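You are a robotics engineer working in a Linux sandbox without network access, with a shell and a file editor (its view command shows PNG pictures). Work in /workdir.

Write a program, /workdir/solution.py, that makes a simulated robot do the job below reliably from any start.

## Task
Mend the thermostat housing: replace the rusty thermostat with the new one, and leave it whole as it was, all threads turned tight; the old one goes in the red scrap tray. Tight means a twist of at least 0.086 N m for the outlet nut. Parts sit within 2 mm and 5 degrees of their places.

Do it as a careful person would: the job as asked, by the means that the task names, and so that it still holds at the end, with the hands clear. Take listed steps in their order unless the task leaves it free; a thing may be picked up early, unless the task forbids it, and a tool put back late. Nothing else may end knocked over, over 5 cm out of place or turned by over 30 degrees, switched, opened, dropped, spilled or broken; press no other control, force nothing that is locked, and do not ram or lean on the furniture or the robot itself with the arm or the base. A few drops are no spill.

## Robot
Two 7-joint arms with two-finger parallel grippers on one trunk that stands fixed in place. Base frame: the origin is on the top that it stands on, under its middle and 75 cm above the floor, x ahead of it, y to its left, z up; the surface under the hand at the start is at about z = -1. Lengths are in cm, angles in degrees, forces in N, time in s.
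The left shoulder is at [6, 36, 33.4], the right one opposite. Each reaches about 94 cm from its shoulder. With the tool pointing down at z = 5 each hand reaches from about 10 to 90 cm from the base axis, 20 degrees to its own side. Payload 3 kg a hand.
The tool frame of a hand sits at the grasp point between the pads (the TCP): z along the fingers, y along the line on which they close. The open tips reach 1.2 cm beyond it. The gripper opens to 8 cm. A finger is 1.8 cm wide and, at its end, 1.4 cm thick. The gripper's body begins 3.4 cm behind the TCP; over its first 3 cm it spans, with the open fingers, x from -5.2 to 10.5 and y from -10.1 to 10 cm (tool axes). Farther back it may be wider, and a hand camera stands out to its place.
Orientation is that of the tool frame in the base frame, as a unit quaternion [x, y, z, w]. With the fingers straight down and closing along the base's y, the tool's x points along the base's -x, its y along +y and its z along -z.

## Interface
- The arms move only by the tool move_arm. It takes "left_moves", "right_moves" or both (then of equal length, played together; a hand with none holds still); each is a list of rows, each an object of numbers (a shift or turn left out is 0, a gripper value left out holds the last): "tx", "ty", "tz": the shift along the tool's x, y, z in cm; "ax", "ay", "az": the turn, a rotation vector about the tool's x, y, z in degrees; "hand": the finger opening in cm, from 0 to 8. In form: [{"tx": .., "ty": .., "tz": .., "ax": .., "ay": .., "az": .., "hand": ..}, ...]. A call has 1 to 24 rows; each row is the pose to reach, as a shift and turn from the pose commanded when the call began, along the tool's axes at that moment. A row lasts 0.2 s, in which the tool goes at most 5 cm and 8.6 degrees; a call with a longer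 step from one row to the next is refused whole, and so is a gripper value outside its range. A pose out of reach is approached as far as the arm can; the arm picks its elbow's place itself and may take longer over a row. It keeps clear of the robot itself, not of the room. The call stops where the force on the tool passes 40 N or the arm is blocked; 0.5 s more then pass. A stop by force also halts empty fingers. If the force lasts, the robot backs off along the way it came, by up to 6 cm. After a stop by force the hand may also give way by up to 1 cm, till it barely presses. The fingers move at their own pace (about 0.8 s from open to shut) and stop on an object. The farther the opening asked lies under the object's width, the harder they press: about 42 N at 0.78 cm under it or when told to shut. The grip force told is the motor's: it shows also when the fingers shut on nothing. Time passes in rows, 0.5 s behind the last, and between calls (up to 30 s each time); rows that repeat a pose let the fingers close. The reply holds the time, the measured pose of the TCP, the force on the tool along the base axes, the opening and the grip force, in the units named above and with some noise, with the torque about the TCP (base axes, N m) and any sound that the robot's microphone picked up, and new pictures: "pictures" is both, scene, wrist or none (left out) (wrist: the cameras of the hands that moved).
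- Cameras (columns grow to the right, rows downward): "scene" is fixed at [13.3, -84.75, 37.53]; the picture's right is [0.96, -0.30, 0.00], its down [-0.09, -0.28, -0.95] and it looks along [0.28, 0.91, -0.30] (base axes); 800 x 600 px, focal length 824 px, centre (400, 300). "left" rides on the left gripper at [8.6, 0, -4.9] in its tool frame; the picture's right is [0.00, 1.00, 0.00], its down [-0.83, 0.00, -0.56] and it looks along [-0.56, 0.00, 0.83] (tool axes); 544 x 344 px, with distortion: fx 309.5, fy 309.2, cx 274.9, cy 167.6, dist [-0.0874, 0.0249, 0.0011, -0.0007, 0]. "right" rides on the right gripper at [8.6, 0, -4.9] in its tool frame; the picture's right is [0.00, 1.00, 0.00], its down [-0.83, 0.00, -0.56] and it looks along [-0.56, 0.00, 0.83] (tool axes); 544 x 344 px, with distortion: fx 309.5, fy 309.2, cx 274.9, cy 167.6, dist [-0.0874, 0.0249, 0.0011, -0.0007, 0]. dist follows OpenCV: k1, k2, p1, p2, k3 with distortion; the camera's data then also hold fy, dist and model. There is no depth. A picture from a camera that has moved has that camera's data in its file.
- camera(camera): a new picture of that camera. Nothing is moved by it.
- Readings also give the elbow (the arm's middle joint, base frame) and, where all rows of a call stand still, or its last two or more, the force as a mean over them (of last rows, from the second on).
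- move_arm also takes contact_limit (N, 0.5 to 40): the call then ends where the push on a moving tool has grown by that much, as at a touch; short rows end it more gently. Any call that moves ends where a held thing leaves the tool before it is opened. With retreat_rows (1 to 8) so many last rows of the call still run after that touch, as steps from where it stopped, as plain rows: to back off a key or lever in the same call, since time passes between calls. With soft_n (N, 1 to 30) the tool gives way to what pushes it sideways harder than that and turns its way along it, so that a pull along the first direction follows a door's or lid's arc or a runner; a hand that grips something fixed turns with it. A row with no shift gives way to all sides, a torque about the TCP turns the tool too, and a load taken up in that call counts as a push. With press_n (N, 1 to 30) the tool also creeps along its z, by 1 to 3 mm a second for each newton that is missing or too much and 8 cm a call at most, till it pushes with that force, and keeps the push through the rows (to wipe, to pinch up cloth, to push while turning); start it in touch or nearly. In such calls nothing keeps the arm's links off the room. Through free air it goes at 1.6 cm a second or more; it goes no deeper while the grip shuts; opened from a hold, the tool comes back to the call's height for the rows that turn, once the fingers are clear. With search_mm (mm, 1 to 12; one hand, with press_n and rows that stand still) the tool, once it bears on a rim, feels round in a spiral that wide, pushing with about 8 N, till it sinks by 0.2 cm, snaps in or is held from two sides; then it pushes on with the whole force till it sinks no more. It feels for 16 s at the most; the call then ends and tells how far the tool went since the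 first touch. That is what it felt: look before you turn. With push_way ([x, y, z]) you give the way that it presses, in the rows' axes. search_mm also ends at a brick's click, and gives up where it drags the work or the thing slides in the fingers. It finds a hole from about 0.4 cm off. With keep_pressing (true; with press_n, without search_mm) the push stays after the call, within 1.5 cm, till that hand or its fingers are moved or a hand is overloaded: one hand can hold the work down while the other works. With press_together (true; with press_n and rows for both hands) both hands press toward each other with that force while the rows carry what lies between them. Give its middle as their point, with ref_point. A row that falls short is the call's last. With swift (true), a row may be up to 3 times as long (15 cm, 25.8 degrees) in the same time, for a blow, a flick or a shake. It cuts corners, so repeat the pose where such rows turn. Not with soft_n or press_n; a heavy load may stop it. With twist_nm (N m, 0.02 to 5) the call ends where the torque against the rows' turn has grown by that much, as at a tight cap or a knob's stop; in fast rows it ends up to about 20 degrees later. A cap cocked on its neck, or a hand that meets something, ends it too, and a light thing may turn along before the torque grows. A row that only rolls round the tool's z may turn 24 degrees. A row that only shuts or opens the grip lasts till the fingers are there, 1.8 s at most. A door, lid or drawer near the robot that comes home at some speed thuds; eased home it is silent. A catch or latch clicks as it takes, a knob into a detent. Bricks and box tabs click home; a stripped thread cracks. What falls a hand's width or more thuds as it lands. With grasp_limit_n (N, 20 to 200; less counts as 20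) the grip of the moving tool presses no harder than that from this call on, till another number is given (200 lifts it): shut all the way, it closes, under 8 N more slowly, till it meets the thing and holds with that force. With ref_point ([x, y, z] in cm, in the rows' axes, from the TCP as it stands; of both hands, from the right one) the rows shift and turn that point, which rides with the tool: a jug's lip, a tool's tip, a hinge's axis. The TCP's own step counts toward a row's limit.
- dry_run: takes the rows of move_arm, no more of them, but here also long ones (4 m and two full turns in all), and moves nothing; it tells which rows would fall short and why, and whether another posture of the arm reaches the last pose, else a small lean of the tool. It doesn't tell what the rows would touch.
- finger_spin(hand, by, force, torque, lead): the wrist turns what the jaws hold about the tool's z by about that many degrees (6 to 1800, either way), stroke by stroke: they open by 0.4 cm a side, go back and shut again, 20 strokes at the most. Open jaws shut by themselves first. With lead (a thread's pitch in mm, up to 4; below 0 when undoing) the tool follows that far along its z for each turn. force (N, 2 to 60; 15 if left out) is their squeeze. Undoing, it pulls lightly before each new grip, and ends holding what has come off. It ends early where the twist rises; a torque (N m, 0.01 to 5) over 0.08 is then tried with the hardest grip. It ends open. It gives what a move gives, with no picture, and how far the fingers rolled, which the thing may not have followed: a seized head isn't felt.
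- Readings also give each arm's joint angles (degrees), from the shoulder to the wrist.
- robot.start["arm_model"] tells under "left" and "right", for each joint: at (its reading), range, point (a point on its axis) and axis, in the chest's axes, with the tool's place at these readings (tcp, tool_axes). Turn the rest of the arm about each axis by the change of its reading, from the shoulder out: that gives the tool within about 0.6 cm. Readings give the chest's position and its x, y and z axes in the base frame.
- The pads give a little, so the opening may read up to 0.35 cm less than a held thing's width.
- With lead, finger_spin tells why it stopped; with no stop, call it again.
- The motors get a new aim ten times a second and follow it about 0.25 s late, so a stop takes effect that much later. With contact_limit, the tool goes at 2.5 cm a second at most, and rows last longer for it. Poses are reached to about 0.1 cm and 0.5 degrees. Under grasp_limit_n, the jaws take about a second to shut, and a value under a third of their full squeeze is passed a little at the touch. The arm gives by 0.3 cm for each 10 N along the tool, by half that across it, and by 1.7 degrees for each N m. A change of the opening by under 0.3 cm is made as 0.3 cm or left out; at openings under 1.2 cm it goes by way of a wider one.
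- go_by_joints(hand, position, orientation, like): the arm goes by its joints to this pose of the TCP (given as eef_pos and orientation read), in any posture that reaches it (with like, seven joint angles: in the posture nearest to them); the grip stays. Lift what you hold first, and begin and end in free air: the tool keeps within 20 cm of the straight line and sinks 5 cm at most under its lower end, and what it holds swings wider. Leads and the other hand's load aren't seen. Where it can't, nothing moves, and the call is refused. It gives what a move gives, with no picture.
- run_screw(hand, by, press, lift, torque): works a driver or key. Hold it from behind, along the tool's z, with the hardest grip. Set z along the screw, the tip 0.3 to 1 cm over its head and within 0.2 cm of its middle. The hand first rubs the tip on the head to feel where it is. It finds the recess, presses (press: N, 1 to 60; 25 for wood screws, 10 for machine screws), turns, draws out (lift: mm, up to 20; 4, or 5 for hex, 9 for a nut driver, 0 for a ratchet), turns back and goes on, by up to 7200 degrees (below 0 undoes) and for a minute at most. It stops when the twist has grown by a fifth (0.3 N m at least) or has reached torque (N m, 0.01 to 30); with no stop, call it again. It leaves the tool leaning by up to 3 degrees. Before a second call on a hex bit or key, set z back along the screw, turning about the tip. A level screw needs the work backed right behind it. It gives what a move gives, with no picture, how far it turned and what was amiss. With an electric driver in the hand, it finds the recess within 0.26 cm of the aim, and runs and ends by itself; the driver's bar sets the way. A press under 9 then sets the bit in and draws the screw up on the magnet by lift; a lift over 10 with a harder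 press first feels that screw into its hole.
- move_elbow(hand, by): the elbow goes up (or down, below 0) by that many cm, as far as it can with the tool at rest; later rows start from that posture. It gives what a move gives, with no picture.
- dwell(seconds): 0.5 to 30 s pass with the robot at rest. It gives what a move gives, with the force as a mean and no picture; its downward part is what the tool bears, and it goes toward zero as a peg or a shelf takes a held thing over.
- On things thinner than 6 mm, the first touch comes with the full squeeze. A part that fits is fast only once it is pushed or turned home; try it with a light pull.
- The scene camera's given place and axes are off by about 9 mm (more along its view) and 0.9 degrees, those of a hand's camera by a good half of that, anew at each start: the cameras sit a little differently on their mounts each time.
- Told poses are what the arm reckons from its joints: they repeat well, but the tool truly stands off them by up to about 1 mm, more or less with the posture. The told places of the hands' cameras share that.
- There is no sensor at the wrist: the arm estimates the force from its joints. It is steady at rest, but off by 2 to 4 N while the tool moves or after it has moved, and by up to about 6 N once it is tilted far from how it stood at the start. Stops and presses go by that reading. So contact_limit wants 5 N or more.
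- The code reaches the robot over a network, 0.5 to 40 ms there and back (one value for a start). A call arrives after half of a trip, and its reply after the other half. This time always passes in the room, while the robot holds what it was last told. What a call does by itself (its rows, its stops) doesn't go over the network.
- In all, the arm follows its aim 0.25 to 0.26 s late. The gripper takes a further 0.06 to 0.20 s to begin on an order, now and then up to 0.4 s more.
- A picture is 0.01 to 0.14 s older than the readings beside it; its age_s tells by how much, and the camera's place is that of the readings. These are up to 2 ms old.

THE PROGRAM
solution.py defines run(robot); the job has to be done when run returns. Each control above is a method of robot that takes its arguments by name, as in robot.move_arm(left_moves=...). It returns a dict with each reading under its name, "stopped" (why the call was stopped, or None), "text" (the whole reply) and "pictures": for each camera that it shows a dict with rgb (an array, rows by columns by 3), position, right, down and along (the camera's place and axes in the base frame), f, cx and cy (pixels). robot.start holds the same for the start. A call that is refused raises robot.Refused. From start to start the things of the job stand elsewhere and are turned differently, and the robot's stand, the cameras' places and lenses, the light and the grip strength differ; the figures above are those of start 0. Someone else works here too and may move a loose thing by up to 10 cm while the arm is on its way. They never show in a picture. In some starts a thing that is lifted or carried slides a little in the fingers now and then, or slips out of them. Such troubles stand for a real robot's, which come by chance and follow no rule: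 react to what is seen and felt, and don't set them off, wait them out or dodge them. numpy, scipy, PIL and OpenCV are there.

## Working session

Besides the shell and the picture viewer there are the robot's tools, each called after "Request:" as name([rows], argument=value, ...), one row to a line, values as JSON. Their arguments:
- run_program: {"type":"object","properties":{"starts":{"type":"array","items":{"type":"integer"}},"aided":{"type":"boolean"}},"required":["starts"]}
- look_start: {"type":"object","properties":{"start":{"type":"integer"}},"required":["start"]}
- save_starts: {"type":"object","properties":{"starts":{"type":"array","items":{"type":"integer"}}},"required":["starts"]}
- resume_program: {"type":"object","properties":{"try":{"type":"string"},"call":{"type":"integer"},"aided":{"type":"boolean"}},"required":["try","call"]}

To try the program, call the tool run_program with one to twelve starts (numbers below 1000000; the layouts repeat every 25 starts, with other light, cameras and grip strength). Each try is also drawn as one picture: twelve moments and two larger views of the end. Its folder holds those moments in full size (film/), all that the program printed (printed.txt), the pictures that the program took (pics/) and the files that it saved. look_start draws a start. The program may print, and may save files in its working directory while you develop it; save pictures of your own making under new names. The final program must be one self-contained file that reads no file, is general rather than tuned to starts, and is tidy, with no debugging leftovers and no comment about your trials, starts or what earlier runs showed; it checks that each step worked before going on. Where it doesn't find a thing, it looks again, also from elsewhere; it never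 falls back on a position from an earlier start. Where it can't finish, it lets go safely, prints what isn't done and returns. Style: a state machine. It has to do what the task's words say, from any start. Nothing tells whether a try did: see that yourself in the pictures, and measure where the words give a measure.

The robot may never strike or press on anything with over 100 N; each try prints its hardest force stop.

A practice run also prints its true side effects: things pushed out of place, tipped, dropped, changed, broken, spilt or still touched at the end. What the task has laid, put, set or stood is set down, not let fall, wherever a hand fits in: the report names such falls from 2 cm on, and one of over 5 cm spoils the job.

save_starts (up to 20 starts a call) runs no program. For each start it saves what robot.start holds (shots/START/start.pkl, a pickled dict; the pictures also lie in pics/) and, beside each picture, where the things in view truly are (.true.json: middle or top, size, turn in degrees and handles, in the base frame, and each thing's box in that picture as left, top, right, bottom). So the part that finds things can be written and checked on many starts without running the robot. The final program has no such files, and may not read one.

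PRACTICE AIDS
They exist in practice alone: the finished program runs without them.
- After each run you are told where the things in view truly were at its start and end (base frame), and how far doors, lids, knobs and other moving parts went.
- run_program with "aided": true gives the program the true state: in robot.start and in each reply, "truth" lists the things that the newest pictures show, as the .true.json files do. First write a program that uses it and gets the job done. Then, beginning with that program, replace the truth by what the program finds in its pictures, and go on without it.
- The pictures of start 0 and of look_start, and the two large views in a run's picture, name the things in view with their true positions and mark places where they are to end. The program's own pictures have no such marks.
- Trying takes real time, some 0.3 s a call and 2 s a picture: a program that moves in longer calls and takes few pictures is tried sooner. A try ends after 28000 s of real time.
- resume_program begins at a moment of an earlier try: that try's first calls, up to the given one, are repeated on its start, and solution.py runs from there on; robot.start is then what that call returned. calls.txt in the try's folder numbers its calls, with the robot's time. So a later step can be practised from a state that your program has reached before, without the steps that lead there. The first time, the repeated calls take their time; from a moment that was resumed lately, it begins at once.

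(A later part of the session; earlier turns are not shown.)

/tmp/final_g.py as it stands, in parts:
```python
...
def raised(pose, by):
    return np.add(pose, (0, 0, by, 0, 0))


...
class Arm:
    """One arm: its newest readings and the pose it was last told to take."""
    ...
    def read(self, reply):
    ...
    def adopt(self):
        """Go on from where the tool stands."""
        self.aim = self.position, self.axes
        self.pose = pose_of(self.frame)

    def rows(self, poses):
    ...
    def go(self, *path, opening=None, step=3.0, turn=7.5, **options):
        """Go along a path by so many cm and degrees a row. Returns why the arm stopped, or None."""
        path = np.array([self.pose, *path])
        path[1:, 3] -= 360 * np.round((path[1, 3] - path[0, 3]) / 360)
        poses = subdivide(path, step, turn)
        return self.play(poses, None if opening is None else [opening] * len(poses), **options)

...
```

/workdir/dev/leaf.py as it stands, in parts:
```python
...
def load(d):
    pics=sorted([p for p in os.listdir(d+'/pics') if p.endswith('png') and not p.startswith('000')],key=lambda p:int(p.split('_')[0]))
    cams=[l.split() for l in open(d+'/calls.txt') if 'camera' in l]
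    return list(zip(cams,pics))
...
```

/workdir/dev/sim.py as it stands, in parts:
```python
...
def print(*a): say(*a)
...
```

```bash
cd /workdir && cat src/i_job.py | sed -n 1,260p
```

```text
# ---------------------------------------------------------------- the job

class State(Enum):
    SURVEY = auto()
    CALIBRATE = auto()
    CHOOSE = auto()
    UNDO_NUT = auto()
    REMOVE_OUTLET = auto()
    SCRAP_OLD = auto()
    FIT_NEW = auto()
    FIT_OUTLET = auto()
    FIT_NUT = auto()
    TIGHTEN_NUT = auto()
    PUT_BACK = auto()
    FINISH = auto()
    RECOVER = auto()
    SEARCH = auto()
    STAND_UP = auto()
    MAKE_WAY = auto()
    GIVE_UP = auto()
    DONE = auto()


# Rounds of views for the left hand; the right hand takes their mirror images.
SURVEY_VIEWS = [[(35, 30, 42, -60, 0), (35, 30, 42, -120, 0), (35, 30, 42, -180, 0)],
                [(33, 24, 42, -155, -22), (33, 24, 42, -30, -22)],
                [(32, 40, 42, 0, 0), (32, 40, 42, 40, -15)]]
# How well a thing has to match after each round; with more of the table seen, the best match is more surely right.
SURVEY_MATCHES = (0.22, 0.16, 0.1)
KNOB_GRIP, MIDDLE_GRIP = Grip(3.15, 1.97, 3.6), Grip(1.0, 1.97, 6.3, foot=2.2)
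OUTLET_GRIP, LUG_GRIP = Grip(3.6, 3.26, 5.0, tilts=(0, -15, 15, -28, 30)), Grip(-0.2, 1.84, 3.4)
NECK_GRIP, BODY_GRIP = Grip(8.8, 3.26, 5.0, tilts=(0, -15, 15)), Grip(4.3, 6.92, 8.0, range(0, 360, 60), (0,))
NUT_SWEEP, THREAD_START, LAST_FLATS = 38, 8, 9
UNSCREWED = frame_at((0, 0, THREAD_FLATS * PITCH / 6), THREAD_START)
PATIENCE = 8


class Job:
    """The state machine: each state's method does one step, checks it and returns the next state."""

    def __init__(self, robot):
        self.housing = Thing('housing', HOUSING, grip=NECK_GRIP)
        self.outlet = Thing('outlet', OUTLET, period=120, grip=OUTLET_GRIP)
        self.nuts = [Thing('nut', NUT, period=60, grip=Grip(0.3, 1.27, 2.2, range(0, 360, 60))) for _ in STUDS]
        self.old = Thing('rusty thermostat', thermostat_solids('brown', 'brown'), period=ROUND, grip=KNOB_GRIP)
        self.new = Thing('new thermostat', thermostat_solids('grey', 'rubber'), period=ROUND, grip=KNOB_GRIP)
        self.tray = Thing('scrap tray', TRAY, period=180)
        self.leaflet = Thing('leaflet', LEAFLET)
        self.seats = {nut: frame_at((*stud, NUT_SEAT), bearing(-stud)) for nut, stud in zip(self.nuts, STUDS)}
        self.seats[self.outlet] = frame_at((0, 0, OUTLET_SEAT))
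        self.seats[self.old] = frame_at((0, 0, THERMOSTAT_SEAT))
        self.housing.bear(dict(self.seats))
        self.seats[self.new] = self.seats[self.old]
        self.bench = Fitter(robot, self.housing, [self.tray, self.leaflet, self.new])
        self.twists = {}
        self.interrupted, self.failures = None, Counter()

    def survey(self):
        """Find the housing, the tray, the leaflet and the new thermostat."""
        bench, pictures, missing = self.bench, [], list(self.bench.things)
        for views, match in zip(SURVEY_VIEWS, SURVEY_MATCHES):
            for arm in bench.arms:
                arm.move([*arm.pose[:2], 42, *arm.pose[3:]], opening=8)
                for view in views:
                    arm.move(np.multiply(view, (1, arm.sign, 1, arm.sign, 1)))
                    pictures.append(bench.look(arm))
                seat_camera([picture for picture in pictures if picture.arm is arm])
            for thing in list(missing):
                frames = [frame_at((18, 0, bench.table), yaw) for yaw in range(0, thing.period, 10)]
                found = [other for other in bench.things if other not in missing]
                for picture, other in product(pictures, found):
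                    picture.hide_thing(other)
                if spot(pictures, thing, frames, (40, 60), found, count=16, rise=0.3) > match:
                    missing.remove(thing)
            if not missing:
                bench.set_table(self.housing.place[2])
                bench.map_table(pictures, self.leaflet)
                return State.CALIBRATE
        raise Trouble('not found: ' + ', '.join(thing.name for thing in missing))

    def calibrate(self):
        """Begin with the arm that stands farther from the housing."""
        bench = self.bench
        bench.take_up(max(bench.arms, key=lambda arm: -arm.sign * self.housing.place[1]))
        bench.calibrate(self.housing)
        bench.set_table(self.housing.place[2])
        return State.CHOOSE

    def choose(self):
        """Tell the next step from what stands where."""
        bench, fitted = self.bench, self.housing.parts
        opening, loose_nut = self.new not in fitted, any(nut in fitted and nut not in self.twists for nut in self.nuts)
        bolted = any(nut in fitted and self.flats_up(nut) < THREAD_FLATS / 2 for nut in self.nuts)
        self.housing.grip = NECK_GRIP if bolted else None if self.outlet in fitted else BODY_GRIP
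        self.outlet.grip, self.old.grip, self.new.grip = OUTLET_GRIP, KNOB_GRIP, KNOB_GRIP
        due = {State.SEARCH: bench.lost,
               State.CALIBRATE: not any(arm.calibrated for arm in bench.arms),
               State.MAKE_WAY: bench.hemmed_in and self.housing.grip,
               State.STAND_UP: self.fallen(),
               State.UNDO_NUT: opening and loose_nut,
               State.REMOVE_OUTLET: opening and self.outlet in fitted,
               State.SCRAP_OLD: self.old not in self.tray.parts,
               State.FIT_NEW: opening,
               State.FIT_OUTLET: self.outlet not in fitted,
               State.TIGHTEN_NUT: loose_nut,
               State.FIT_NUT: len(self.twists) < len(self.nuts),
               State.PUT_BACK: self.housing in bench.homes}
        return next((state for state in due if due[state]), State.FINISH)

    def fallen(self):
        """The things that do not stand on the table and that a hand may get at."""
        return [thing for thing in self.bench.things if not (self.bench.stands(thing) or thing in self.bench.hemmed_in)]

    def nut_costs(self, frames, change):
        """What it costs to turn the hardest nut with the housing in each frame, at a price for changing arms."""
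        bench = self.bench
        tasks = np.array([swept(grasp_pose(nut, frame @ self.seats[nut], yaw), NUT_SWEEP)
                          for frame in frames for nut in self.nuts for yaw in (0, 180)])
        costs = [bench.rate(arm, tasks, spare=self.housing)[0] + change * (arm is not bench.arm) for arm in bench.arms]
        return np.reshape(costs, (2, len(frames), 3, 2)).min(3).max(2).min(0)

    def make_room(self, bearable):
        """Where the hands have too little room to turn the nuts, stand the housing in the open."""
        here = self.nut_costs([self.housing.frame], 0)[0]
        if self.housing.grip and here > bearable:
            frame, cost = self.open_place()
            if cost < here - 2:
                self.move_housing(frame)

    def open_place(self):
        """The frame in which the housing is easiest to work on, and what that costs."""
        housing = self.housing
        places = self.bench.free_places(housing, 0.0, (housing.place + HUB) / 2, 24, 3.0)
        if not (places and self.bench.hemmed_in):
            places.append(housing.place)
        moves = list(product(places, (0, -25, 25, -50, 50)))
        frames = [frame_at(place, housing.yaw + turn) for place, turn in moves]
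        parked = [nut.place for nut in self.nuts if nut in self.bench.things]
        effort = [np.linalg.norm(place - housing.place) / 8 + abs(turn) / 40
                  + sum(max(14 - np.linalg.norm(place - other), 0) for other in parked) for place, turn in moves]
        return min(zip(frames, self.nut_costs(frames, 2) + effort), key=lambda option: option[1])

    def move_housing(self, frame):
        bench, housing = self.bench, self.housing
        goal = Goal([frame], host=housing)
        bench.fetch(housing, goal)
        bench.homes.setdefault(housing, frame_at((*housing.place[:2], bench.table), housing.yaw))
        bench.set_down(goal)

    def flats_up(self, nut):
        """By how many flats a nut on its stud is undone."""
        return round((self.housing.parts[nut][2, 3] - NUT_SEAT) / PITCH * 6)

    def reach_nut(self, nut):
        self.bench.reach(nut, [(0, 0), (180, 0)], lambda arm: np.array([0, 4]), NUT_SWEEP)
        self.bench.arm.move(raised(self.bench.arm.pose, TURNING_RISE))
        self.bench.workplace.frame = self.housing.frame

    def undo_nut(self):
        """Take one nut off and stand it on the table."""
        bench, housing = self.bench, self.housing
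        nut = next(nut for nut in self.nuts if nut in housing.parts)
        self.make_room(AWKWARD * (0.5 if nut is self.nuts[0] else 1.5))
        self.reach_nut(nut)
        arm = bench.arm
        if not self.flats_up(nut):
            wrench_nut(arm, (0, 30))
        bench.screw(nut, THREAD_FLATS + 1 - self.flats_up(nut))
        for flat in range(24):
            middle = arm.pose if flat else raised(arm.pose, -TURNING_RISE)
            arm.move(turned(middle, -30))
            arm.jaws(0)
            arm.move(turned(middle, THREAD_START))
            still = bench.kept_still(housing)
            if not bench.is_threaded(housing):
                break
            if not still:
                raise Trouble('a nut sticks on its stud')
            arm.move(turned(middle, 30))
            arm.jaws(NUT_SLACK)
            arm.move(raised(middle, PITCH / 6))
        else:
            raise Trouble('a nut does not come off')
        housing.bear({**housing.parts, nut: self.seats[nut] @ UNSCREWED})
        bench.lift(nut)
        bench.park()
        return State.CHOOSE

    def remove_outlet(self):
        """Draw the outlet off its studs and stand it on the table."""
        self.bench.shift(self.outlet, Goal(self.bench.parking(self.outlet, (self.housing.place + HUB) / 2)))
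        return State.CHOOSE

    def is_scrapped(self):
        """Whether the hand camera shows the rusty thermostat in the scrap tray."""
        self.bench.find(self.tray)
        inside = np.stack(np.meshgrid(np.arange(-6.0, 7), np.arange(-4.0, 5), 2.5), -1)[:, :, 0]
        return np.sum(plan_view([self.bench.look()], carried(self.tray.frame, inside), ['rust'])[0] > 0.4) >= 5

    def scrap_old(self):
        """Stand the rusty thermostat in the scrap tray."""
        bench, tray = self.bench, self.tray
        seats = [frame_at((x, 0, TRAY_FLOOR), yaw) for x in (0, -2, 2) for yaw in self.old.grip.yaws]
        bench.bring(self.old, Goal(tray.frame @ seats, host=tray))
        seat = bench.hover(tray, seats, 0.6)
        bench.lower(tray.frame @ seat)
        bench.release(seat, tray)
        if not self.is_scrapped():
            raise bench.lose(self.old, 'is not in the scrap tray')
        return State.CHOOSE

    def fit(self, part, seats, depth, tilt):
        bench, housing = self.bench, self.housing
        bench.bring(part, Goal(housing.frame @ seats, host=housing, tilt=tilt))
        bench.release(bench.insert(housing, seats, depth, 0.14), housing)
        if not bench.sits(part, bench.look()):
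            raise bench.lose(part, 'does not sit right')

    def fit_new(self):
        """Seat the new thermostat."""
        self.fit(self.new, [frame_at((0, 0, THERMOSTAT_SEAT), yaw) for yaw in self.new.grip.yaws], 0.45, SUNK_TILT)
        return State.CHOOSE

    def fit_outlet(self):
        """Slide the outlet back over the studs."""
        self.make_room(1.5 * AWKWARD)
        self.fit(self.outlet, [self.seats[self.outlet]], STUD_TOP - OUTLET_SEAT, max(OUTLET_GRIP.tilts))
        return State.CHOOSE

    def fit_nut(self):
        """Start one nut on its thread."""
        bench, housing = self.bench, self.housing
        nut = min((nut for nut in self.nuts if nut not in housing.parts), key=lambda nut: nut in bench.hemmed_in)
        seats = [self.seats[nut] @ UNSCREWED @ frame_at(0, yaw) for yaw in (0, 180)]
        self.make_room(1.5 * AWKWARD)
        bench.bring(nut, Goal(housing.frame @ seats, host=housing, tilt=0, sweep=NUT_SWEEP))
        bench.insert(housing, seats, 0.4, 0.09, NUT_SWEEP)
        arm = bench.arm
        middle = turned(raised(arm.pose, 0.1), -THREAD_START)
        arm.move(turned(middle, -30))
        if not bench.is_threaded(housing):
            raise Trouble('a nut has not caught its thread')
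        bench.let_go(seats[0] @ frame_at(0, -THREAD_START), housing)
        arm.jaws(NUT_SLACK)
        arm.move(raised(middle, TURNING_RISE))
        return State.TIGHTEN_NUT

    def tighten_nut(self):
        """Run the started nut down and turn it till the twist says that it is tight."""
        bench = self.bench
        nut = next(nut for nut in self.nuts if nut in self.housing.parts and nut not in self.twists)
        if np.linalg.norm(bench.arm.position - grasp_pose(nut, bench.frame(nut), 0)[:3]) > 0.6:
            self.reach_nut(nut)
        bench.screw(nut, min(LAST_FLATS - self.flats_up(nut), 0))
        twist = bench.tighten(nut)
        self.housing.bear({**self.housing.parts, nut: self.seats[nut]})
        bench.arm.move(raised(bench.arm.pose, 3.5), step=1.0)
        if not bench.sits(nut, bench.look()):
```

```bash
cd /workdir && sed -n '260,420p' src/i_job.py; cat src/h_hand.py | sed -n 1,330p
```

```text
        if not bench.sits(nut, bench.look()):
            raise Trouble('a nut does not bear on the outlet')
        self.twists[nut] = twist
        return State.CHOOSE

    def put_back(self):
        """Return the housing to where it was taken from."""
        self.move_housing(self.bench.homes[self.housing])
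        del self.bench.homes[self.housing]
        return State.CHOOSE

    def finish(self):
        """Take the hand clear of the work."""
        self.bench.withdraw()
        print('Done. Twists of the nuts:', ', '.join(f'{twist:.2f} N m' for twist in self.twists.values()))
        return State.DONE

    def recover(self):
        """Empty the hand after a step that failed."""
        bench = self.bench
        if not bench.arm or self.failures[self.interrupted] > PATIENCE:
            return State.GIVE_UP
        bench.balks.update([thing for thing in bench.hemmed_in if bench.balks[thing] < 3])
        bench.free_hand()
        return State.CHOOSE

    def search(self):
        """Find a lost thing: in its seat, or else wherever it lies."""
        bench, housing, thing = self.bench, self.housing, self.bench.lost[-1]
        if housing in bench.things:
            if not bench.arm.calibrated:
                bench.calibrate(housing)
            seat = self.seats[thing] @ UNSCREWED if thing in self.nuts else self.seats.get(thing)
            if seat is not None and bench.finds_seated(thing, housing, seat):
                return State.CHOOSE
        bench.search(thing, housing.place + (0, 0, OUTLET_SEAT))
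        if bench.stands(thing):
            del self.failures[State.STAND_UP]
        return State.CHOOSE

    def stand_up(self):
        """Stand a fallen part on the table.

        Where no hand gets at it, the outlet is taken by its top lug and a thermostat by its middle,
        unless it is the rusty one and lies in the tray.
        """
        bench, part = self.bench, self.fallen()[0]
        try:
            bench.pick_up_fallen(part)
        except OutOfReach:
            if part is self.old and self.tray.distance(carried(part.frame, part.corners.mean(0)[None])) < 0:
                bench.detach(part)
                self.tray.bear({part: np.linalg.inv(self.tray.frame) @ part.frame})
                return State.CHOOSE
            if part is self.outlet:
                part.grip = LUG_GRIP._replace(beside=1.05 * STUDS[np.argmax(STUDS @ part.frame[2, :2])])
                bench.pick_up_fallen(part)
            elif part in (self.old, self.new):
                part.grip = MIDDLE_GRIP
                bench.pick_up_anyhow(part)
            else:
                raise
        bench.park()
        return State.CHOOSE

    def make_way(self):
        """Move the neighbour that hinders most away from a thing that no hand gets at; after a failure, the next."""
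        bench = self.bench
        sought = next(iter(bench.hemmed_in))
        movable = [thing for thing in bench.things
                   if thing.grip and bench.stands(thing) and thing not in bench.hemmed_in]
        movable.sort(key=lambda thing: thing.distance(sought.place[None]) - thing.top)
        neighbour = movable and movable[self.failures[State.MAKE_WAY] % len(movable)]
        try:
            if neighbour is self.housing:
                self.move_housing(self.open_place()[0])
            elif neighbour:
                bench.shift(neighbour, Goal(bench.parking(neighbour, (neighbour.place + HUB) / 2)))
        finally:
            bench.hemmed_in.clear()
        if sought in bench.things and not bench.stands(sought):
            bench.miss(sought)
        return State.CHOOSE

    def give_up(self):
        """Let go safely and tell what is left."""
        bench = self.bench
        for step in (bench.free_hand, bench.lay_down, bench.withdraw) if bench.arm else ():
            with suppress(Trouble, bench.robot.Refused):
                step()
        done = {'scrapping the rusty thermostat': self.old in self.tray.parts,
                'seating the new thermostat': self.new in self.housing.parts,
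                'refitting the outlet': self.new in self.housing.parts and self.outlet in self.housing.parts,
                'tightening the nuts': len(self.twists) == len(self.nuts),
                'putting the housing back': self.housing not in bench.homes}
        print('Not done:', ', '.join(step for step in done if not done[step]) or 'taking the hand clear')
        return State.DONE

    def work(self, state):
        while state is not State.DONE:
            try:
                state = getattr(self, state.name.lower())()
            except (Trouble, self.bench.robot.Refused) as trouble:
                print(f'{state.name}: {trouble}')
                if state is not State.RECOVER:
                    self.interrupted = state
                self.failures[self.interrupted] += 1
                state = State.RECOVER


def run(robot):
    Job(robot).work(State.SURVEY)


# ---------------------------------------------------------------- handling things

TIGHT_TWIST, WRENCH_SQUEEZE, WRENCH_PRESS = 0.086, 28, 0.45
# A nut is turned with the fingertips this much higher than it is carried, clear of its flange.
TURNING_RISE = 0.22
# The angles at which a tightening stroke pauses; it sweeps through those at which a nut comes to bear.
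RUN_DOWN = (30, 20, -10, -20, -30)
# Where a part that does not go in is tried next, in steps of the play of its fit.
PECKS = np.vstack([np.zeros((2, 2)), heading(np.arange(6) * 60), 1.8 * heading(np.arange(10) * 36)])
# How far the tool may be tilted where it reaches down between the studs.
SUNK_TILT = 15
PARKING_YAWS = range(0, 360, 60)
# How a part may have moved in the jaws: its slide along the fingers as a share of its radius, and its swivel.
SLIPS = [(0, 0), (0.09, 0), (0.18, 0), (0, -12), (0, 12), (0, -24), (0, 24), (0.18, -12), (0.18, 12)]
# The tilts of the tool with which a fallen part is stood up; close over the table only the middle ones are possible.
ROCKING = np.array([-40, -28, -22, -12, 0, 15, 30, 38, 45, 52, 60])
# A part that is let go at a greater lean than this stays lying.
TIPPING = 50

# Where a part is to go: frames to choose from and their prices, the thing that is to bear it,
# how far the tool may be tilted there, and how far it has to turn to both sides.
Goal = namedtuple('Goal', 'frames prices host tilt sweep', defaults=[0.0, None, 90, 0.0])


def swept(pose, sweep):
    """The task of taking a pose and turning by the sweep to both sides."""
    return [pose, turned(pose, -sweep), turned(pose, sweep)] if sweep else [pose]


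def tip_reach(slant):
    """How far the fingertips reach beyond the TCP along a way that slants from them."""
    return abs(heading(slant)) @ (1.2, 0.9)


def grasp_pose(part, frame, yaw, tilt=0.0):
    """The pose that grasps a part in a frame: a wide one by its top if the hand is on that side, else by its foot."""
    yaw = bearing(frame[:, 0]) + yaw
    slant = wrap(tilt - np.degrees(np.arctan2(frame[:2, 2] @ heading(yaw), frame[2, 2])))
    height = part.grip.tips + tip_reach(slant) if part.wide and abs(slant) < 90 else part.grip.foot
    x, y, z = carried(frame, (*part.grip.beside, height))
    floor = carried(frame, part.corners)[:, 2].min()
    return np.array([x, y, max(z, floor + 0.3 + tip_reach(tilt)), yaw, tilt])


def spin_nut(arm, flats):
    """Turn the nut between the open jaws by so many flats (above 0: undo), in strokes of 30 degrees to each side."""
    poses, openings, middle, way = [], [], arm.pose, np.sign(flats)
    for _ in range(abs(flats)):
        poses += [turned(middle, way * angle) for angle in (10, -10, -30)]
        for angle in (-30, -10, 10, 30, 30):
            poses.append(turned(raised(middle, way * PITCH * (angle + 30) / 360), way * angle))
        openings += [NUT_SLACK] * 3 + [NUT_PINCH] * 4 + [NUT_SLACK]
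        middle = raised(middle, way * PITCH / 6)
    stopped = arm.play(poses + [turned(middle, way * 15), middle], openings, grasp_limit_n=200)
    if stopped:
        raise Trouble(f'the nut cannot be turned: {stopped}')


def felt_twist(arm):
    """The mean torque over a few small turns in the tightening direction; each move shifts the single readings."""
    readings = []
    for _ in range(8):
        arm.move(turned(arm.pose, -1))
        readings.append(arm.twist)
    return np.mean(readings)


def wrench_nut(arm, angles):
    """One firm stroke through the angles that also holds the housing down. Returns the twist if the nut sticks fast.

    A nut that sticks pries the jaws apart, so their squeeze limits the twist. It is read against that of open jaws.
    """
    middle, twist, first, last = arm.pose, None, angles[0], angles[-1]
    arm.move(turned(middle, first), opening=NUT_SLACK, turn=20)
    narrowest = arm.jaws(0, WRENCH_SQUEEZE)
    if narrowest < NUT_PINCH:
        raise Trouble('there is no nut between the jaws')
    arm.move(raised(arm.pose, -WRENCH_PRESS), step=0.06)
    for change in np.diff(angles):
        arm.move(turned(arm.pose, change), turn=20)
        narrowest = min(narrowest, arm.gap)
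        if last < first and arm.gap > narrowest + 0.05:
            twist = felt_twist(arm)
            break
    arm.move(raised(arm.pose, WRENCH_PRESS), opening=NUT_SLACK, step=0.12)
    if twist is None:
        arm.move(raised(middle, PITCH * (last - first) / 360), turn=20)
        return None
    arm.move(turned(middle, 8), turn=20)
    return twist - felt_twist(arm)


class Fitter(Bench):
    """Picks things up and puts them down."""

    def look(self, arm=None):
        picture = super().look(arm)
        if self.held:
            self.check_hold(picture)
        return picture

    def check_hold(self, picture):
        """See that the part is still in the jaws, and whether it has slid or swivelled there."""
        arm, part = self.arm, self.held
        if arm.gap < part.grip.width - 0.35:
            self.layings = 0
            raise self.lose(part, 'has slipped out of the fingers')
        expected = part.frame
        freedom = (0.3, 0.1, 0.3, 1, 8, 3) if part.wide else (0, 0, 0.3, 0, 0, 0)
        for slide, swivel in SLIPS if part.wide else SLIPS[:1]:
            part.frame = arm.frame @ nudge([0, 0, slide * part.radius, 0, np.radians(swivel), 0]) @ self.hold
            share = align([picture], part, self.things, freedom, arm.pose[3], reaches=(16, 10, 6, 4, 3, 2))
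            if share > (0.7 if slide or swivel else 0.5):
                if np.linalg.norm(carried(part.frame - expected, part.corners), axis=1).max() > 0.12:
                    self.hold = np.linalg.inv(arm.frame) @ part.frame
                break
        part.frame = arm.frame @ self.hold

    def reach(self, part, grips, extra, sweep=0.0, limit=HOPELESS):
        """Put the open jaws round a part, in the easiest of the grips (yaw, tilt)."""
        host = self.host(part)
        opening = part.grip.opening + 0.7 * (host.lean > 15)
        for _ in range(5):
            tasks = [swept(grasp_pose(part, self.frame(part), *grip), sweep) for grip in grips]
            self.hemmed_in.discard(host)
            try:
                index = self.approach(tasks, opening, host, extra, limit)
            except OutOfReach:
                self.hemmed_in.add(host)
                self.layings = 0
                raise
            above = carried(self.frame(part), part.corners)[:, 2].max() - tasks[index][0][2] + 1.8
            if not self.arm.calibrated:
                self.calibrate(host)
            elif self.find(host):
                self.arm.lower(raised(grasp_pose(part, self.frame(part), *grips[index]), above))
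                if self.find(host):
                    pose = grasp_pose(part, self.frame(part), *grips[index])
                    self.arm.settle(raised(pose, above), 0.08)
                    self.arm.lower(pose, step=0.3)
                    self.arm.settle(pose, 0.06)
                    return
        raise self.lose(host, 'does not stay in one place')

    def grasp(self, part):
        """Shut the jaws on a part, which draws it to their middle, and see where along the pads it lies."""
        arm = self.arm
        excess = arm.jaws(0) - part.grip.width
        if not -0.3 < excess < (0.3 if self.stands(self.host(part)) else 1.0):
            raise self.lose(part, 'is not in the jaws as it should be')
        self.detach(part)
        del self.balks[part]
        self.origins = [frame_at(part.place, arm.pose[3])] if self.stands(part) else []
        spin = (bearing(part.frame[:3, :3].T @ arm.axes[:, 1]) - 90) * part.alike_all_round
        hold = np.linalg.inv(arm.frame) @ part.frame @ frame_at(0, spin)
        if part.wide:
            hold[:3, :3] = Rotation.align_vectors(hold[:3, 2] * (1, 0, 1), hold[:3, 2])[0].as_matrix() @ hold[:3, :3]
        hold[1, 3] = -hold[1, 2] * part.corners[:, 2].max() / 2
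        part.frame = arm.frame @ hold
        if align([self.look()], part, self.things, (0.2, 0, 0, 0, 0, 0), arm.pose[3]) > 0.7:
            hold = np.linalg.inv(arm.frame) @ part.frame
        self.held, self.hold = part, hold

    def lift(self, part):
        """Take the part between the jaws and draw it gently out of what it sits in."""
        self.grasp(part)
        self.arm.move(raised(self.arm.pose, 4.0 if part.wide and not self.stands(part) else 1.0), step=0.6)
        self.look()

    def carrying_pose(self, frame):
        """The tool pose that brings the held part into a frame."""
        return pose_of(frame @ np.linalg.inv(self.hold))

    def onward(self, part, goal):
        """What it costs to bring a part to a goal: by arm, by yaw and tilt of the grip, and by frame."""
        yaws = [0] if part.alike_all_round or not goal.host else part.grip.yaws
        tilts = np.array(part.grip.tilts)
        allowed = abs(tilts) <= goal.tilt
        tasks = np.array([swept(grasp_pose(part, frame, yaw, tilt), goal.sweep)
                          for yaw, tilt, frame in product(yaws, tilts[allowed], goal.frames)])
        costs = np.full((2, len(yaws), len(tilts), len(goal.frames)), HOPELESS)
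        rated = [self.rate(arm, tasks, part.grip.opening, goal.host or part)[0] for arm in self.arms]
        costs[:, :, allowed] = np.reshape(rated, costs[:, :, allowed].shape)
        return costs + goal.prices + abs(tilts[:, None]) / (2 if goal.tilt < 90 else 5)

    def fetch(self, part, goal, bearable=HOPELESS):
        """Pick a part up in a grip that also gets it to a goal, unless that adds more to the cost than is bearable."""
        grips = np.array(list(product(part.grip.yaws, part.grip.tilts)))
        sunk = carried(self.frame(part), part.corners)[:, 2].max() < self.host(part).top - 0.5
        costs = np.array([np.resize(cost, len(grips)) for cost in self.onward(part, goal).min(3)])
        costs += HOPELESS * sunk * (abs(grips[:, 1]) > SUNK_TILT)
        self.reach(part, grips, lambda arm: costs[self.arms.index(arm)], limit=min(costs.min() + bearable, HOPELESS))
        self.lift(part)

    def parking(self, part, near, spread=3.5):
        """Frames in which a part can stand on the table: where it was taken from, and apart from everything."""
        places = self.free_places(part, 1.0 + 2.0 / part.radius, near, 28, spread + 0.7 * part.radius)
        frames = self.origins * (part is self.held) + [frame_at(*option) for option in product(places, PARKING_YAWS)]
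        if not frames:
            raise Trouble(f'there is no room for the {part.name}')
        return frames

    def stopover(self, part, goal):
        """Places on the table, priced by what it costs to take a part from there to a goal."""
        frames = self.parking(part, HUB)
        costs = self.onward(part, Goal(frames)) + self.onward(part, goal).min((1, 3), keepdims=True)
        prices = costs.min((0, 1, 2)).reshape(-1, len(PARKING_YAWS)).min(1)
        return Goal(frames, prices.repeat(len(PARKING_YAWS)))

    def shift(self, part, goal):
        """Take a part and stand it on the table."""
        self.fetch(part, goal)
        self.set_down(goal)

    def bring(self, part, goal):
        """Take a part in a grip that gets it to a goal, by way of the table if that is easier."""
        try:
            self.fetch(part, goal, AWKWARD)
        except OutOfReach:
            stopover = self.stopover(part, goal)
            with suppress(OutOfReach):
                self.fetch(part, stopover)
            if self.held:
                self.set_down(stopover)
            self.fetch(part, goal)

    def pick_up_fallen(self, part):
        """Pick a fallen part up with the tool tilted its way, so that it stands once the tool is tilted back.

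        The more often it has only been laid down again, the more that counts against an easy grip.
        """
        grips = list(product(bearing(part.frame[:, 2]) - part.yaw + np.arange(0, 360, 22.5), ROCKING))
        x, y, z = (part.frame[:3, 2] @ tool_axes([grasp_pose(part, part.frame, *grip) for grip in grips])).T
        slants, skews = np.degrees(np.arctan2(x, -z)), np.degrees(np.arctan2(abs(y), np.hypot(x, z)))
        costs = abs(slants - np.clip(slants, -22, 45)) / 2 + abs(slants) / 10 + skews / 2
        if part.wide:
            from_top_only = part.lean < 120 and not any(part.grip.beside)
            costs += HOPELESS * ((skews > 25) | from_top_only & (abs(slants) > 88))
        self.reach(part, grips, lambda arm: (costs - costs.min()) * min(1 + self.layings, 3))
        self.lift(part)

    def pick_up_anyhow(self, part):
        """Pick a fallen part up whichever way the jaws fit round it, best by its two ends, to lay it down elsewhere."""
        yaws, tilts = np.array(list(product(range(0, 360, 10), ROCKING[1:-1]))).T
        grips = np.column_stack([bearing(part.frame[:, 2]) - part.yaw + yaws, tilts])
        self.reach(part, grips, lambda arm: abs(wrap(yaws - 90, 180)) / 2 + abs(tilts) / 10)
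        self.arm.jaws(0)
        self.detach(part)
        self.held, self.hold, self.origins = part, np.linalg.inv(self.arm.frame) @ part.frame, []
        self.arm.move(raised(self.arm.pose, 1.0), step=0.3)
        self.look()

    def hover(self, host, seats, height, sweep=0.0):
        """Bring the held part to a height over one of the seats on a host, best the first. Returns that seat."""
        for _ in range(4):
            tasks = [swept(self.carrying_pose(host.frame @ seat), sweep) for seat in seats]
            seat = seats[self.approach(tasks, None, host, lambda arm: 4.0 * (np.arange(len(seats)) > 0))]
            if self.find(host):
                self.arm.move(raised(self.carrying_pose(host.frame @ seat), height), step=1.0)
                if self.find(host):
                    return seat
        raise Trouble(f'the {host.name} does not stay in one place')

    def sinks_to(self, pose):
        """Lower the held part a little beyond a pose. Returns whether nothing held it up before that."""
        self.arm.go(raised(pose, -0.12), step=0.1)
        return self.arm.position[2] < pose[2] + 0.18

    def lower(self, frame):
        """Lower the held part the last bit, till it stands in a frame."""
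        if not any(self.sinks_to(self.carrying_pose(frame)) for _ in range(2)):
            if self.arm.position[2] > self.carrying_pose(frame)[2] + 0.5:
                raise Trouble(f'the {self.held.name} does not come down')

    def let_go(self, frame, host=None):
        """The held part now stands in a frame, by itself or relative to a host."""
        part, self.held = self.held, None
        if host:
            host.bear({**host.parts, part: frame})
        else:
            part.frame = frame
            self.things.append(part)

    def release(self, frame, host=None):
        arm, opening = self.arm, self.held.grip.opening
        self.let_go(frame, host)
        arm.move(raised(arm.pose, 0.1))
        arm.jaws(opening)
        arm.move(raised(arm.pose, 3.5), step=1.0)

    def set_down(self, goal):
        """Put the held part on the table, in the easiest of a goal's frames."""
        part, tasks = self.held, [[self.carrying_pose(frame)] for frame in goal.frames]
        frame = goal.frames[self.approach(tasks, part.grip.opening, extra=lambda arm: goal.prices)]
        self.check_bare(frame[:3, 3], self.look())
        self.arm.lower(raised(self.carrying_pose(frame), 0.6))
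        self.look()
        self.lower(frame)
        self.release(frame)
        self.layings = 0 if self.stands(part) else self.layings + 1
        if self.layings:
            raise self.lose(part, 'was put down askew')
        self.find(part)

    def check_bare(self, place, picture):
        """See that nothing unknown stands where the held part is to go."""
        for thing in self.things:
            picture.hide_thing(thing)
        picture.clear = cv2.erode(picture.clear, np.ones((15, 15)))
        cells = self.cells()
        taken = (plan_view([picture], cells, ['table'])[0] < 0.05) & self.bare
        if np.sum(taken & (np.linalg.norm(cells - place, axis=2) < self.held.radius + 2)) > self.held.radius:
            self.bare, self.origins = self.bare & ~taken, []
            raise Trouble(f'something stands where the {self.held.name} was to go')

    def stance(self, tilt):
        """The frame of the held part over the origin, with the tool at a tilt and as low as a table lets it come."""
        frame = np.eye(4)
        frame[:3] = tool_axes((0, 0, 0, 0, tilt)) @ self.hold[:3]
        lowest = min(carried(frame, self.held.corners)[:, 2].min(), -0.15 - tip_reach(tilt))
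        frame[:3, 3] = 0, 0, frame[2, 3] - lowest
        return frame

    def park(self):
        """Put the held part on a free piece of the table: upright, or else lying so that it can be stood up next."""
        part, slant = self.held, self.carrying_pose(np.eye(4))[4]
        tilts = [slant] if abs(slant) < 20 else [np.clip(slant, ROCKING[0], ROCKING[-1]), -22, 15, 45]
        places = self.parking(part, (self.arm.position + HUB) / 2, 3.5 if abs(slant) < 20 else 5.0)
```

```bash
cd /workdir && sed -n '330,420p' src/h_hand.py; ls runs/076_start8023/pics | grep json | tr '\n' ' ' | tail -c 300; for n in 466 468 474 476 480 495 510; do python -c "
import json;d=json.load(open('runs/076_start8023/pics/${n}_right.json'));print($n,{k:d[k] for k in d if k in ('position','right','along')})"; done
```

```text
        places = self.parking(part, (self.arm.position + HUB) / 2, 3.5 if abs(slant) < 20 else 5.0)
        frames = np.concatenate([places @ self.stance(tilt) for tilt in tilts])
        leans = np.degrees(np.arccos(np.clip(frames[:, 2, 2], -1, 1)))
        prices, lying = np.interp(leans, (0, TIPPING, 100, 180), (0, TIPPING, TIPPING, 170)), leans > TIPPING
        if lying.any():
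            regrips = [[(*frame[:2, 3], self.table + 2, bearing(frame[:, 2]), 40)] for frame in frames[lying]]
            prices[lying] += np.interp(self.rate(self.arm, np.array(regrips))[0], (0, 60, 230), (0, 30, 45))
        try:
            self.set_down(Goal(frames, prices - prices.min()))
        except OutOfReach:
            self.set_down(Goal(frames, prices / 5))

    def insert(self, host, seats, depth, play, sweep=0.0):
        """Push the held part home into one of the seats on a host. Returns that seat."""
        seat = self.hover(host, seats, depth + 0.4, sweep)
        for peck in PECKS:
            pose = self.carrying_pose(host.frame @ seat) + (*play * peck, 0, 0, 0)
            self.arm.settle(raised(pose, depth + 0.15), play / 3)
            if all(self.sinks_to(raised(pose, height)) for height in (depth - 0.5, 0) if height >= 0):
                self.look()
                return seat
            self.arm.move(raised(pose, depth + 0.4), step=0.4)
            if not self.find(host):
                break
        raise Trouble(f'the {self.held.name} does not go into its place')

    def sits(self, part, picture):
        """Whether a picture shows a part where it belongs on its host."""
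        host = self.host(part)
        if not self.sees(host, picture):
            return False
        part.frame = seat = self.frame(part)
        hiding = [Thing(other.name, other.solids, self.frame(other)) for other in host.parts if other is not part]
        share = align([picture], part, hiding, (0.3, 0.3, 0.3, 4, 4, 4) if part.wide else (0, 0, 0.3, 0, 0, 4))
        off = np.linalg.norm(carried(part.frame - seat, part.corners.mean(0)))
        return share > 0.4 and off < 0.2 and part.lean < 3.5

    def finds_seated(self, part, host, seat):
        """Whether a part that was lost over its seat on a host has dropped into it, as two close views must show."""
        last, place = part.frame, carried(host.frame, seat[:3, 3])
        if np.linalg.norm((place - part.place)[:2]) > 4:
            return False
        host.bear({**host.parts, part: seat})
        try:
            seated = sum(self.sits(part, picture) for picture in self.close_views(part, place)) >= 2
        finally:
            self.detach(part)
            part.frame = last
        if seated:
            self.lost.remove(part)
            host.bear({**host.parts, part: seat})
        return seated

    def is_threaded(self, host):
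        """Whether the gripped nut is on its thread: it resists a short pull, or a longer one tips its host."""
        arm = self.arm
        pose, bearing_down = arm.pose, arm.force[2]
        arm.move(raised(pose, 0.35), step=0.12)
        threaded = bearing_down - arm.force[2] > 3.5
        if not threaded:
            arm.move(raised(pose, 1.0), step=0.2)
            tipped = Thing(host.name, host.solids, host.frame)
            align([self.look()], tipped, self.around(host), (0.3, 0.3, 0.5, 5, 5, 3), reaches=(24, 16, 10, 6, 4, 3))
            threaded = carried(tipped.frame, within(host.frame, pose[:3]))[2] > pose[2] + 0.4
        arm.move(pose, step=0.12)
        return threaded

    def kept_still(self, host):
        """Whether a host has not turned along with a nut. If it has, it is to be put back in the end."""
        before = host.frame
        still = self.sees(host, self.look()) and angle_between(before, host.frame) < 8
        if not still:
            self.homes.setdefault(host, before)
        return still

    def note_turn(self, nut, flats):
        host = self.host(nut)
        frame = host.parts[nut].copy()
        frame[2, 3] = max(frame[2, 3] + flats * PITCH / 6, NUT_SEAT)
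        host.bear({**host.parts, nut: frame})
        if not self.kept_still(host):
            raise Trouble(f'the {host.name} turns along with a nut')

    def screw(self, nut, flats):
        """Run the nut between the open jaws up (above 0) or down its stud."""
        for count in np.diff(np.linspace(0, flats, 2 + abs(flats) // 12).round().astype(int)):
            spin_nut(self.arm, count)
            self.note_turn(nut, count)

    def tighten(self, nut):
        """Turn the nut between the open jaws down firmly till it is tight. Returns the twist that it has borne."""
435_right.json 443_right.json 445_right.json 450_right.json 452_right.json 456_right.json 461_right.json 466_right.json 468_right.json 474_right.json 476_right.json 480_right.json 495_right.json 510_right.json 525_right.json 540_right.json 555_right.json 570_right.json 585_right.json 600_right.json 466 {'position': [26.05, -0.63, 15.29], 'right': [0.8647, -0.5022, -0.0027], 'along': [-0.2851, -0.4864, -0.826]}
468 {'position': [26.13, -0.54, 12.31], 'right': [0.8652, -0.5014, -0.0005], 'along': [-0.2828, -0.487, -0.8263]}
474 {'position': [26.19, -0.64, 9.32], 'right': [0.8644, -0.5028, -0.0005], 'along': [-0.2835, -0.4867, -0.8263]}
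476 {'position': [26.19, -0.63, 10.28], 'right': [0.8644, -0.5029, -0.0013], 'along': [-0.2843, -0.4864, -0.8262]}
480 {'position': [26.2, -0.6, 11.58], 'right': [0.8646, -0.5026, -0.0013], 'along': [-0.284, -0.4862, -0.8264]}
495 {'position': [26.2, -0.6, 11.58], 'right': [0.8645, -0.5026, -0.0014], 'along': [-0.284, -0.4862, -0.8264]}
510 {'position': [26.2, -0.6, 11.58], 'right': [0.8645, -0.5026, -0.0014], 'along': [-0.284, -0.4862, -0.8264]}
```

```bash
cd /workdir && sed -n '420,470p' src/h_hand.py
cp solution.py /tmp/keep_solution.py
cat > /tmp/probe.py <<'EOF'
def run(robot):
    s = robot.start
    print({k: s[k] for k in s if k.startswith('right') or k in ('clock', 'stopped')})
    print(s['text'][:600])
EOF
cat runs/076_start8023/printed.txt | head -5; head -3 runs/076_start8023/calls.txt
```

```text
        """Turn the nut between the open jaws down firmly till it is tight. Returns the twist that it has borne."""
        beginnings = []
        for _ in range(27):
            twist = wrench_nut(self.arm, range(beginnings.pop(), -40, -10) if beginnings else RUN_DOWN)
            self.note_turn(nut, -1)
            if twist is not None and twist > 1.25 * TIGHT_TWIST:
                return twist
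            if twist is not None:
                # The jaws may have shut on the nut's corners, where they have no purchase.
                beginnings = beginnings or [30, -10, 10]
        raise Trouble('a nut does not get tight')

    def free_hand(self):
        """Put down what the hand holds, or let go of what it touches, and lift it clear."""
        arm = self.arm
        arm.strive(arm.pose, opening=0 if self.held else min(arm.gap + 0.7, 8), grasp_limit_n=200)
        if self.held:
            self.look()
            self.park()
        else:
            arm.strive(raised(arm.pose, np.clip(HUB[2] - arm.pose[2], 0, 4)), step=1.0)

    def lay_down(self):
        """Lower what the hand still holds onto whatever is under it, and let go."""
        if self.held:
            self.arm.go(raised(self.arm.pose, self.table - self.arm.pose[2]), step=0.5, contact_limit=8)
            self.release(self.arm.frame @ self.hold)
UNDO_NUT: something stands where the housing was to go
FIT_OUTLET: row 1 steps farther than a row can; nothing moved
RECOVER: row 1 steps farther than a row can; nothing moved
RECOVER: row 1 steps farther than a row can; nothing moved
RECOVER: row 1 steps farther than a row can; nothing moved
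1 1.2 s move_arm
2 3.3 s move_arm
3 3.3 s camera
```

```bash
cd /workdir && cp solution.py /tmp/keep_solution.py && cmp solution.py /tmp/final_g.py && cat src/*.py > solution.py && cat >> solution.py <<'EOF'

def run(robot):
    np.set_printoptions(precision=1, suppress=True, linewidth=200)
    arm = Arm(robot, 'right')
    def tell(tag):
        print(tag, arm.pose, 'q', arm.joints, 'elbow', arm.reply['right_elbow'], 'gap', arm.gap)
    def dry(tag, *poses):
        print(tag, robot.dry_run(right_moves=arm.rows(poses))['text'][:420].replace('\n', ' '))
    tell('start')
    print('left', robot.start['left_joint angles'])
    for h in (1, 3, 10):
        dry(f'up{h}', raised(arm.pose, h))
    dry('out', np.add(arm.pose, (3, 0, 1, 0, 0)))
    print(arm.go(raised(arm.pose, 10), step=2.5))
    print(arm.reply['text'][:500])
    tell('after')
    for by in (-3, 3):
        try:
            arm.read(robot.move_elbow(hand='right', by=by)); arm.adopt()
            tell(f'elbow {by}')
            dry('up10', raised(arm.pose, 10))
        except robot.Refused as e:
            print('refused', e)
EOF
```

```text
(no output)
```

Request:
resume_program(try="076_start8023", call=431)

```text
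start 8023: the program ran to its end; ended at 787 s after 9 calls; force stops 0; side effects: th outlet is still touched; picture: runs/077_start8023/film.png
truly, at the start (base frame, cm): thermostat housing middle [16.5, 10.7, 3.7], turned 119.0 degrees; new thermostat middle [-1.4, 19.8, 1.7], turned 123.0 degrees; water outlet middle [15.1, 9.4, 7.8], turned 119.0 degrees; outlet nut middle [11.8, 7.5, 7.3], turned 119.0 degrees; outlet nut middle [20.4, 7.4, 7.3], turned 119.0 degrees; outlet nut middle [16.2, 15.0, 7.3], turned 119.0 degrees
truly, at the end (base frame, cm): thermostat housing middle [25.5, 15.3, 3.7], turned 91.0 degrees; new thermostat middle [24.9, 14.8, 3.9], turned -31.0 degrees; water outlet middle [20.7, -8.0, 4.9], turned 90.0 degrees; outlet nut middle [26.1, -1.0, 0.1], turned -90.0 degrees; outlet nut middle [20.0, 1.1, 0.1], turned 150.0 degrees; outlet nut middle [30.0, 30.0, 0.1], turned -150.0 degrees; rusty thermostat middle [5.3, -13.6, 2.1], turned 117.0 degrees; scrap top [3.3, -13.8, 0.0], turned -173.0 degrees; red scrap tray middle [3.3, -13.8, 1.1], turned -173.0 degrees; leaflet middle [-22.8, -8.4, 12.8], turned 84.0 degrees
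start [  22.    -8.     6.6 -120.3   -0. ] q [ 151.   -25.5 -108.7  162.3  -70.3   25.6 -130.9] elbow [23.78, -36.91, 60.8] gap 3.26
left [-84.8, -0.1, -5.2, 110.1, 0.1, 69.9, 0.0]
up1 every row is in reach
up3 right hand would fall short: row 1 (row 1: the arm would meet the robot's body; short by 3.0 cm and 0.0 degrees; another posture of the arm reaches the last pose)
up10 right hand would fall short: row 1 (row 1: the arm would meet the robot's body; short by 10.0 cm and 0.0 degrees; another posture of the arm reaches the last pose)
out every row is in reach
fell short
clock: 784.6
left_eef_pos: [6.02, 91.94, 38.9]
left_orientation: [0.707, -0.707, 0.0, -0.001]
left_wrist_force: [1.4, 2.0, 0.0]
left_ft_torque: [-0.21, 0.32, -0.1]
left_finger_gap: 3.6
left_grasp_force: 0.1
left_joint angles: [-84.8, -0.1, -5.2, 110.1, 0.1, 69.9, 0.0]
left_elbow: [6.0, 44.2, 65.0]
right_eef_pos: [21.96, -8.04, 6.64]
right_orientation: [0.867, 0.498, -0.001, -0.001]
right_wrist_force: [-1.0, 0.5, -0.9]
right_ft_torque: [-0.13, -0.17, -0.05]
right_finger_gap: 3.26
right_grasp_forc
after [  22.    -8.     6.6 -120.3   -0. ] q [ 151.   -25.5 -108.7  162.3  -70.3   25.6 -130.9] elbow [23.78, -36.91, 60.8] gap 3.26
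elbow -3 [  22.    -8.     6.6 -120.1   -0.1] q [ 146.2  -34.2 -105.5  161.4  -77.2   33.7 -127.4] elbow [26.72, -40.31, 58.29] gap 3.26
up10 right hand would fall short: row 1 (row 1: the arm would meet the robot's body; short by 9.6 cm and 0.0 degrees; another posture of the arm reaches the last pose)
elbow 3 [  22.    -8.     6.6 -120.3   -0.1] q [ 150.9  -25.8 -108.6  162.2  -70.6   25.8 -130.8] elbow [23.91, -36.98, 60.69] gap 3.26
up10 right hand would fall short: row 1 (row 1: the arm would meet the robot's body; short by 10.0 cm and 0.0 degrees; another posture of the arm reaches the last pose)
```

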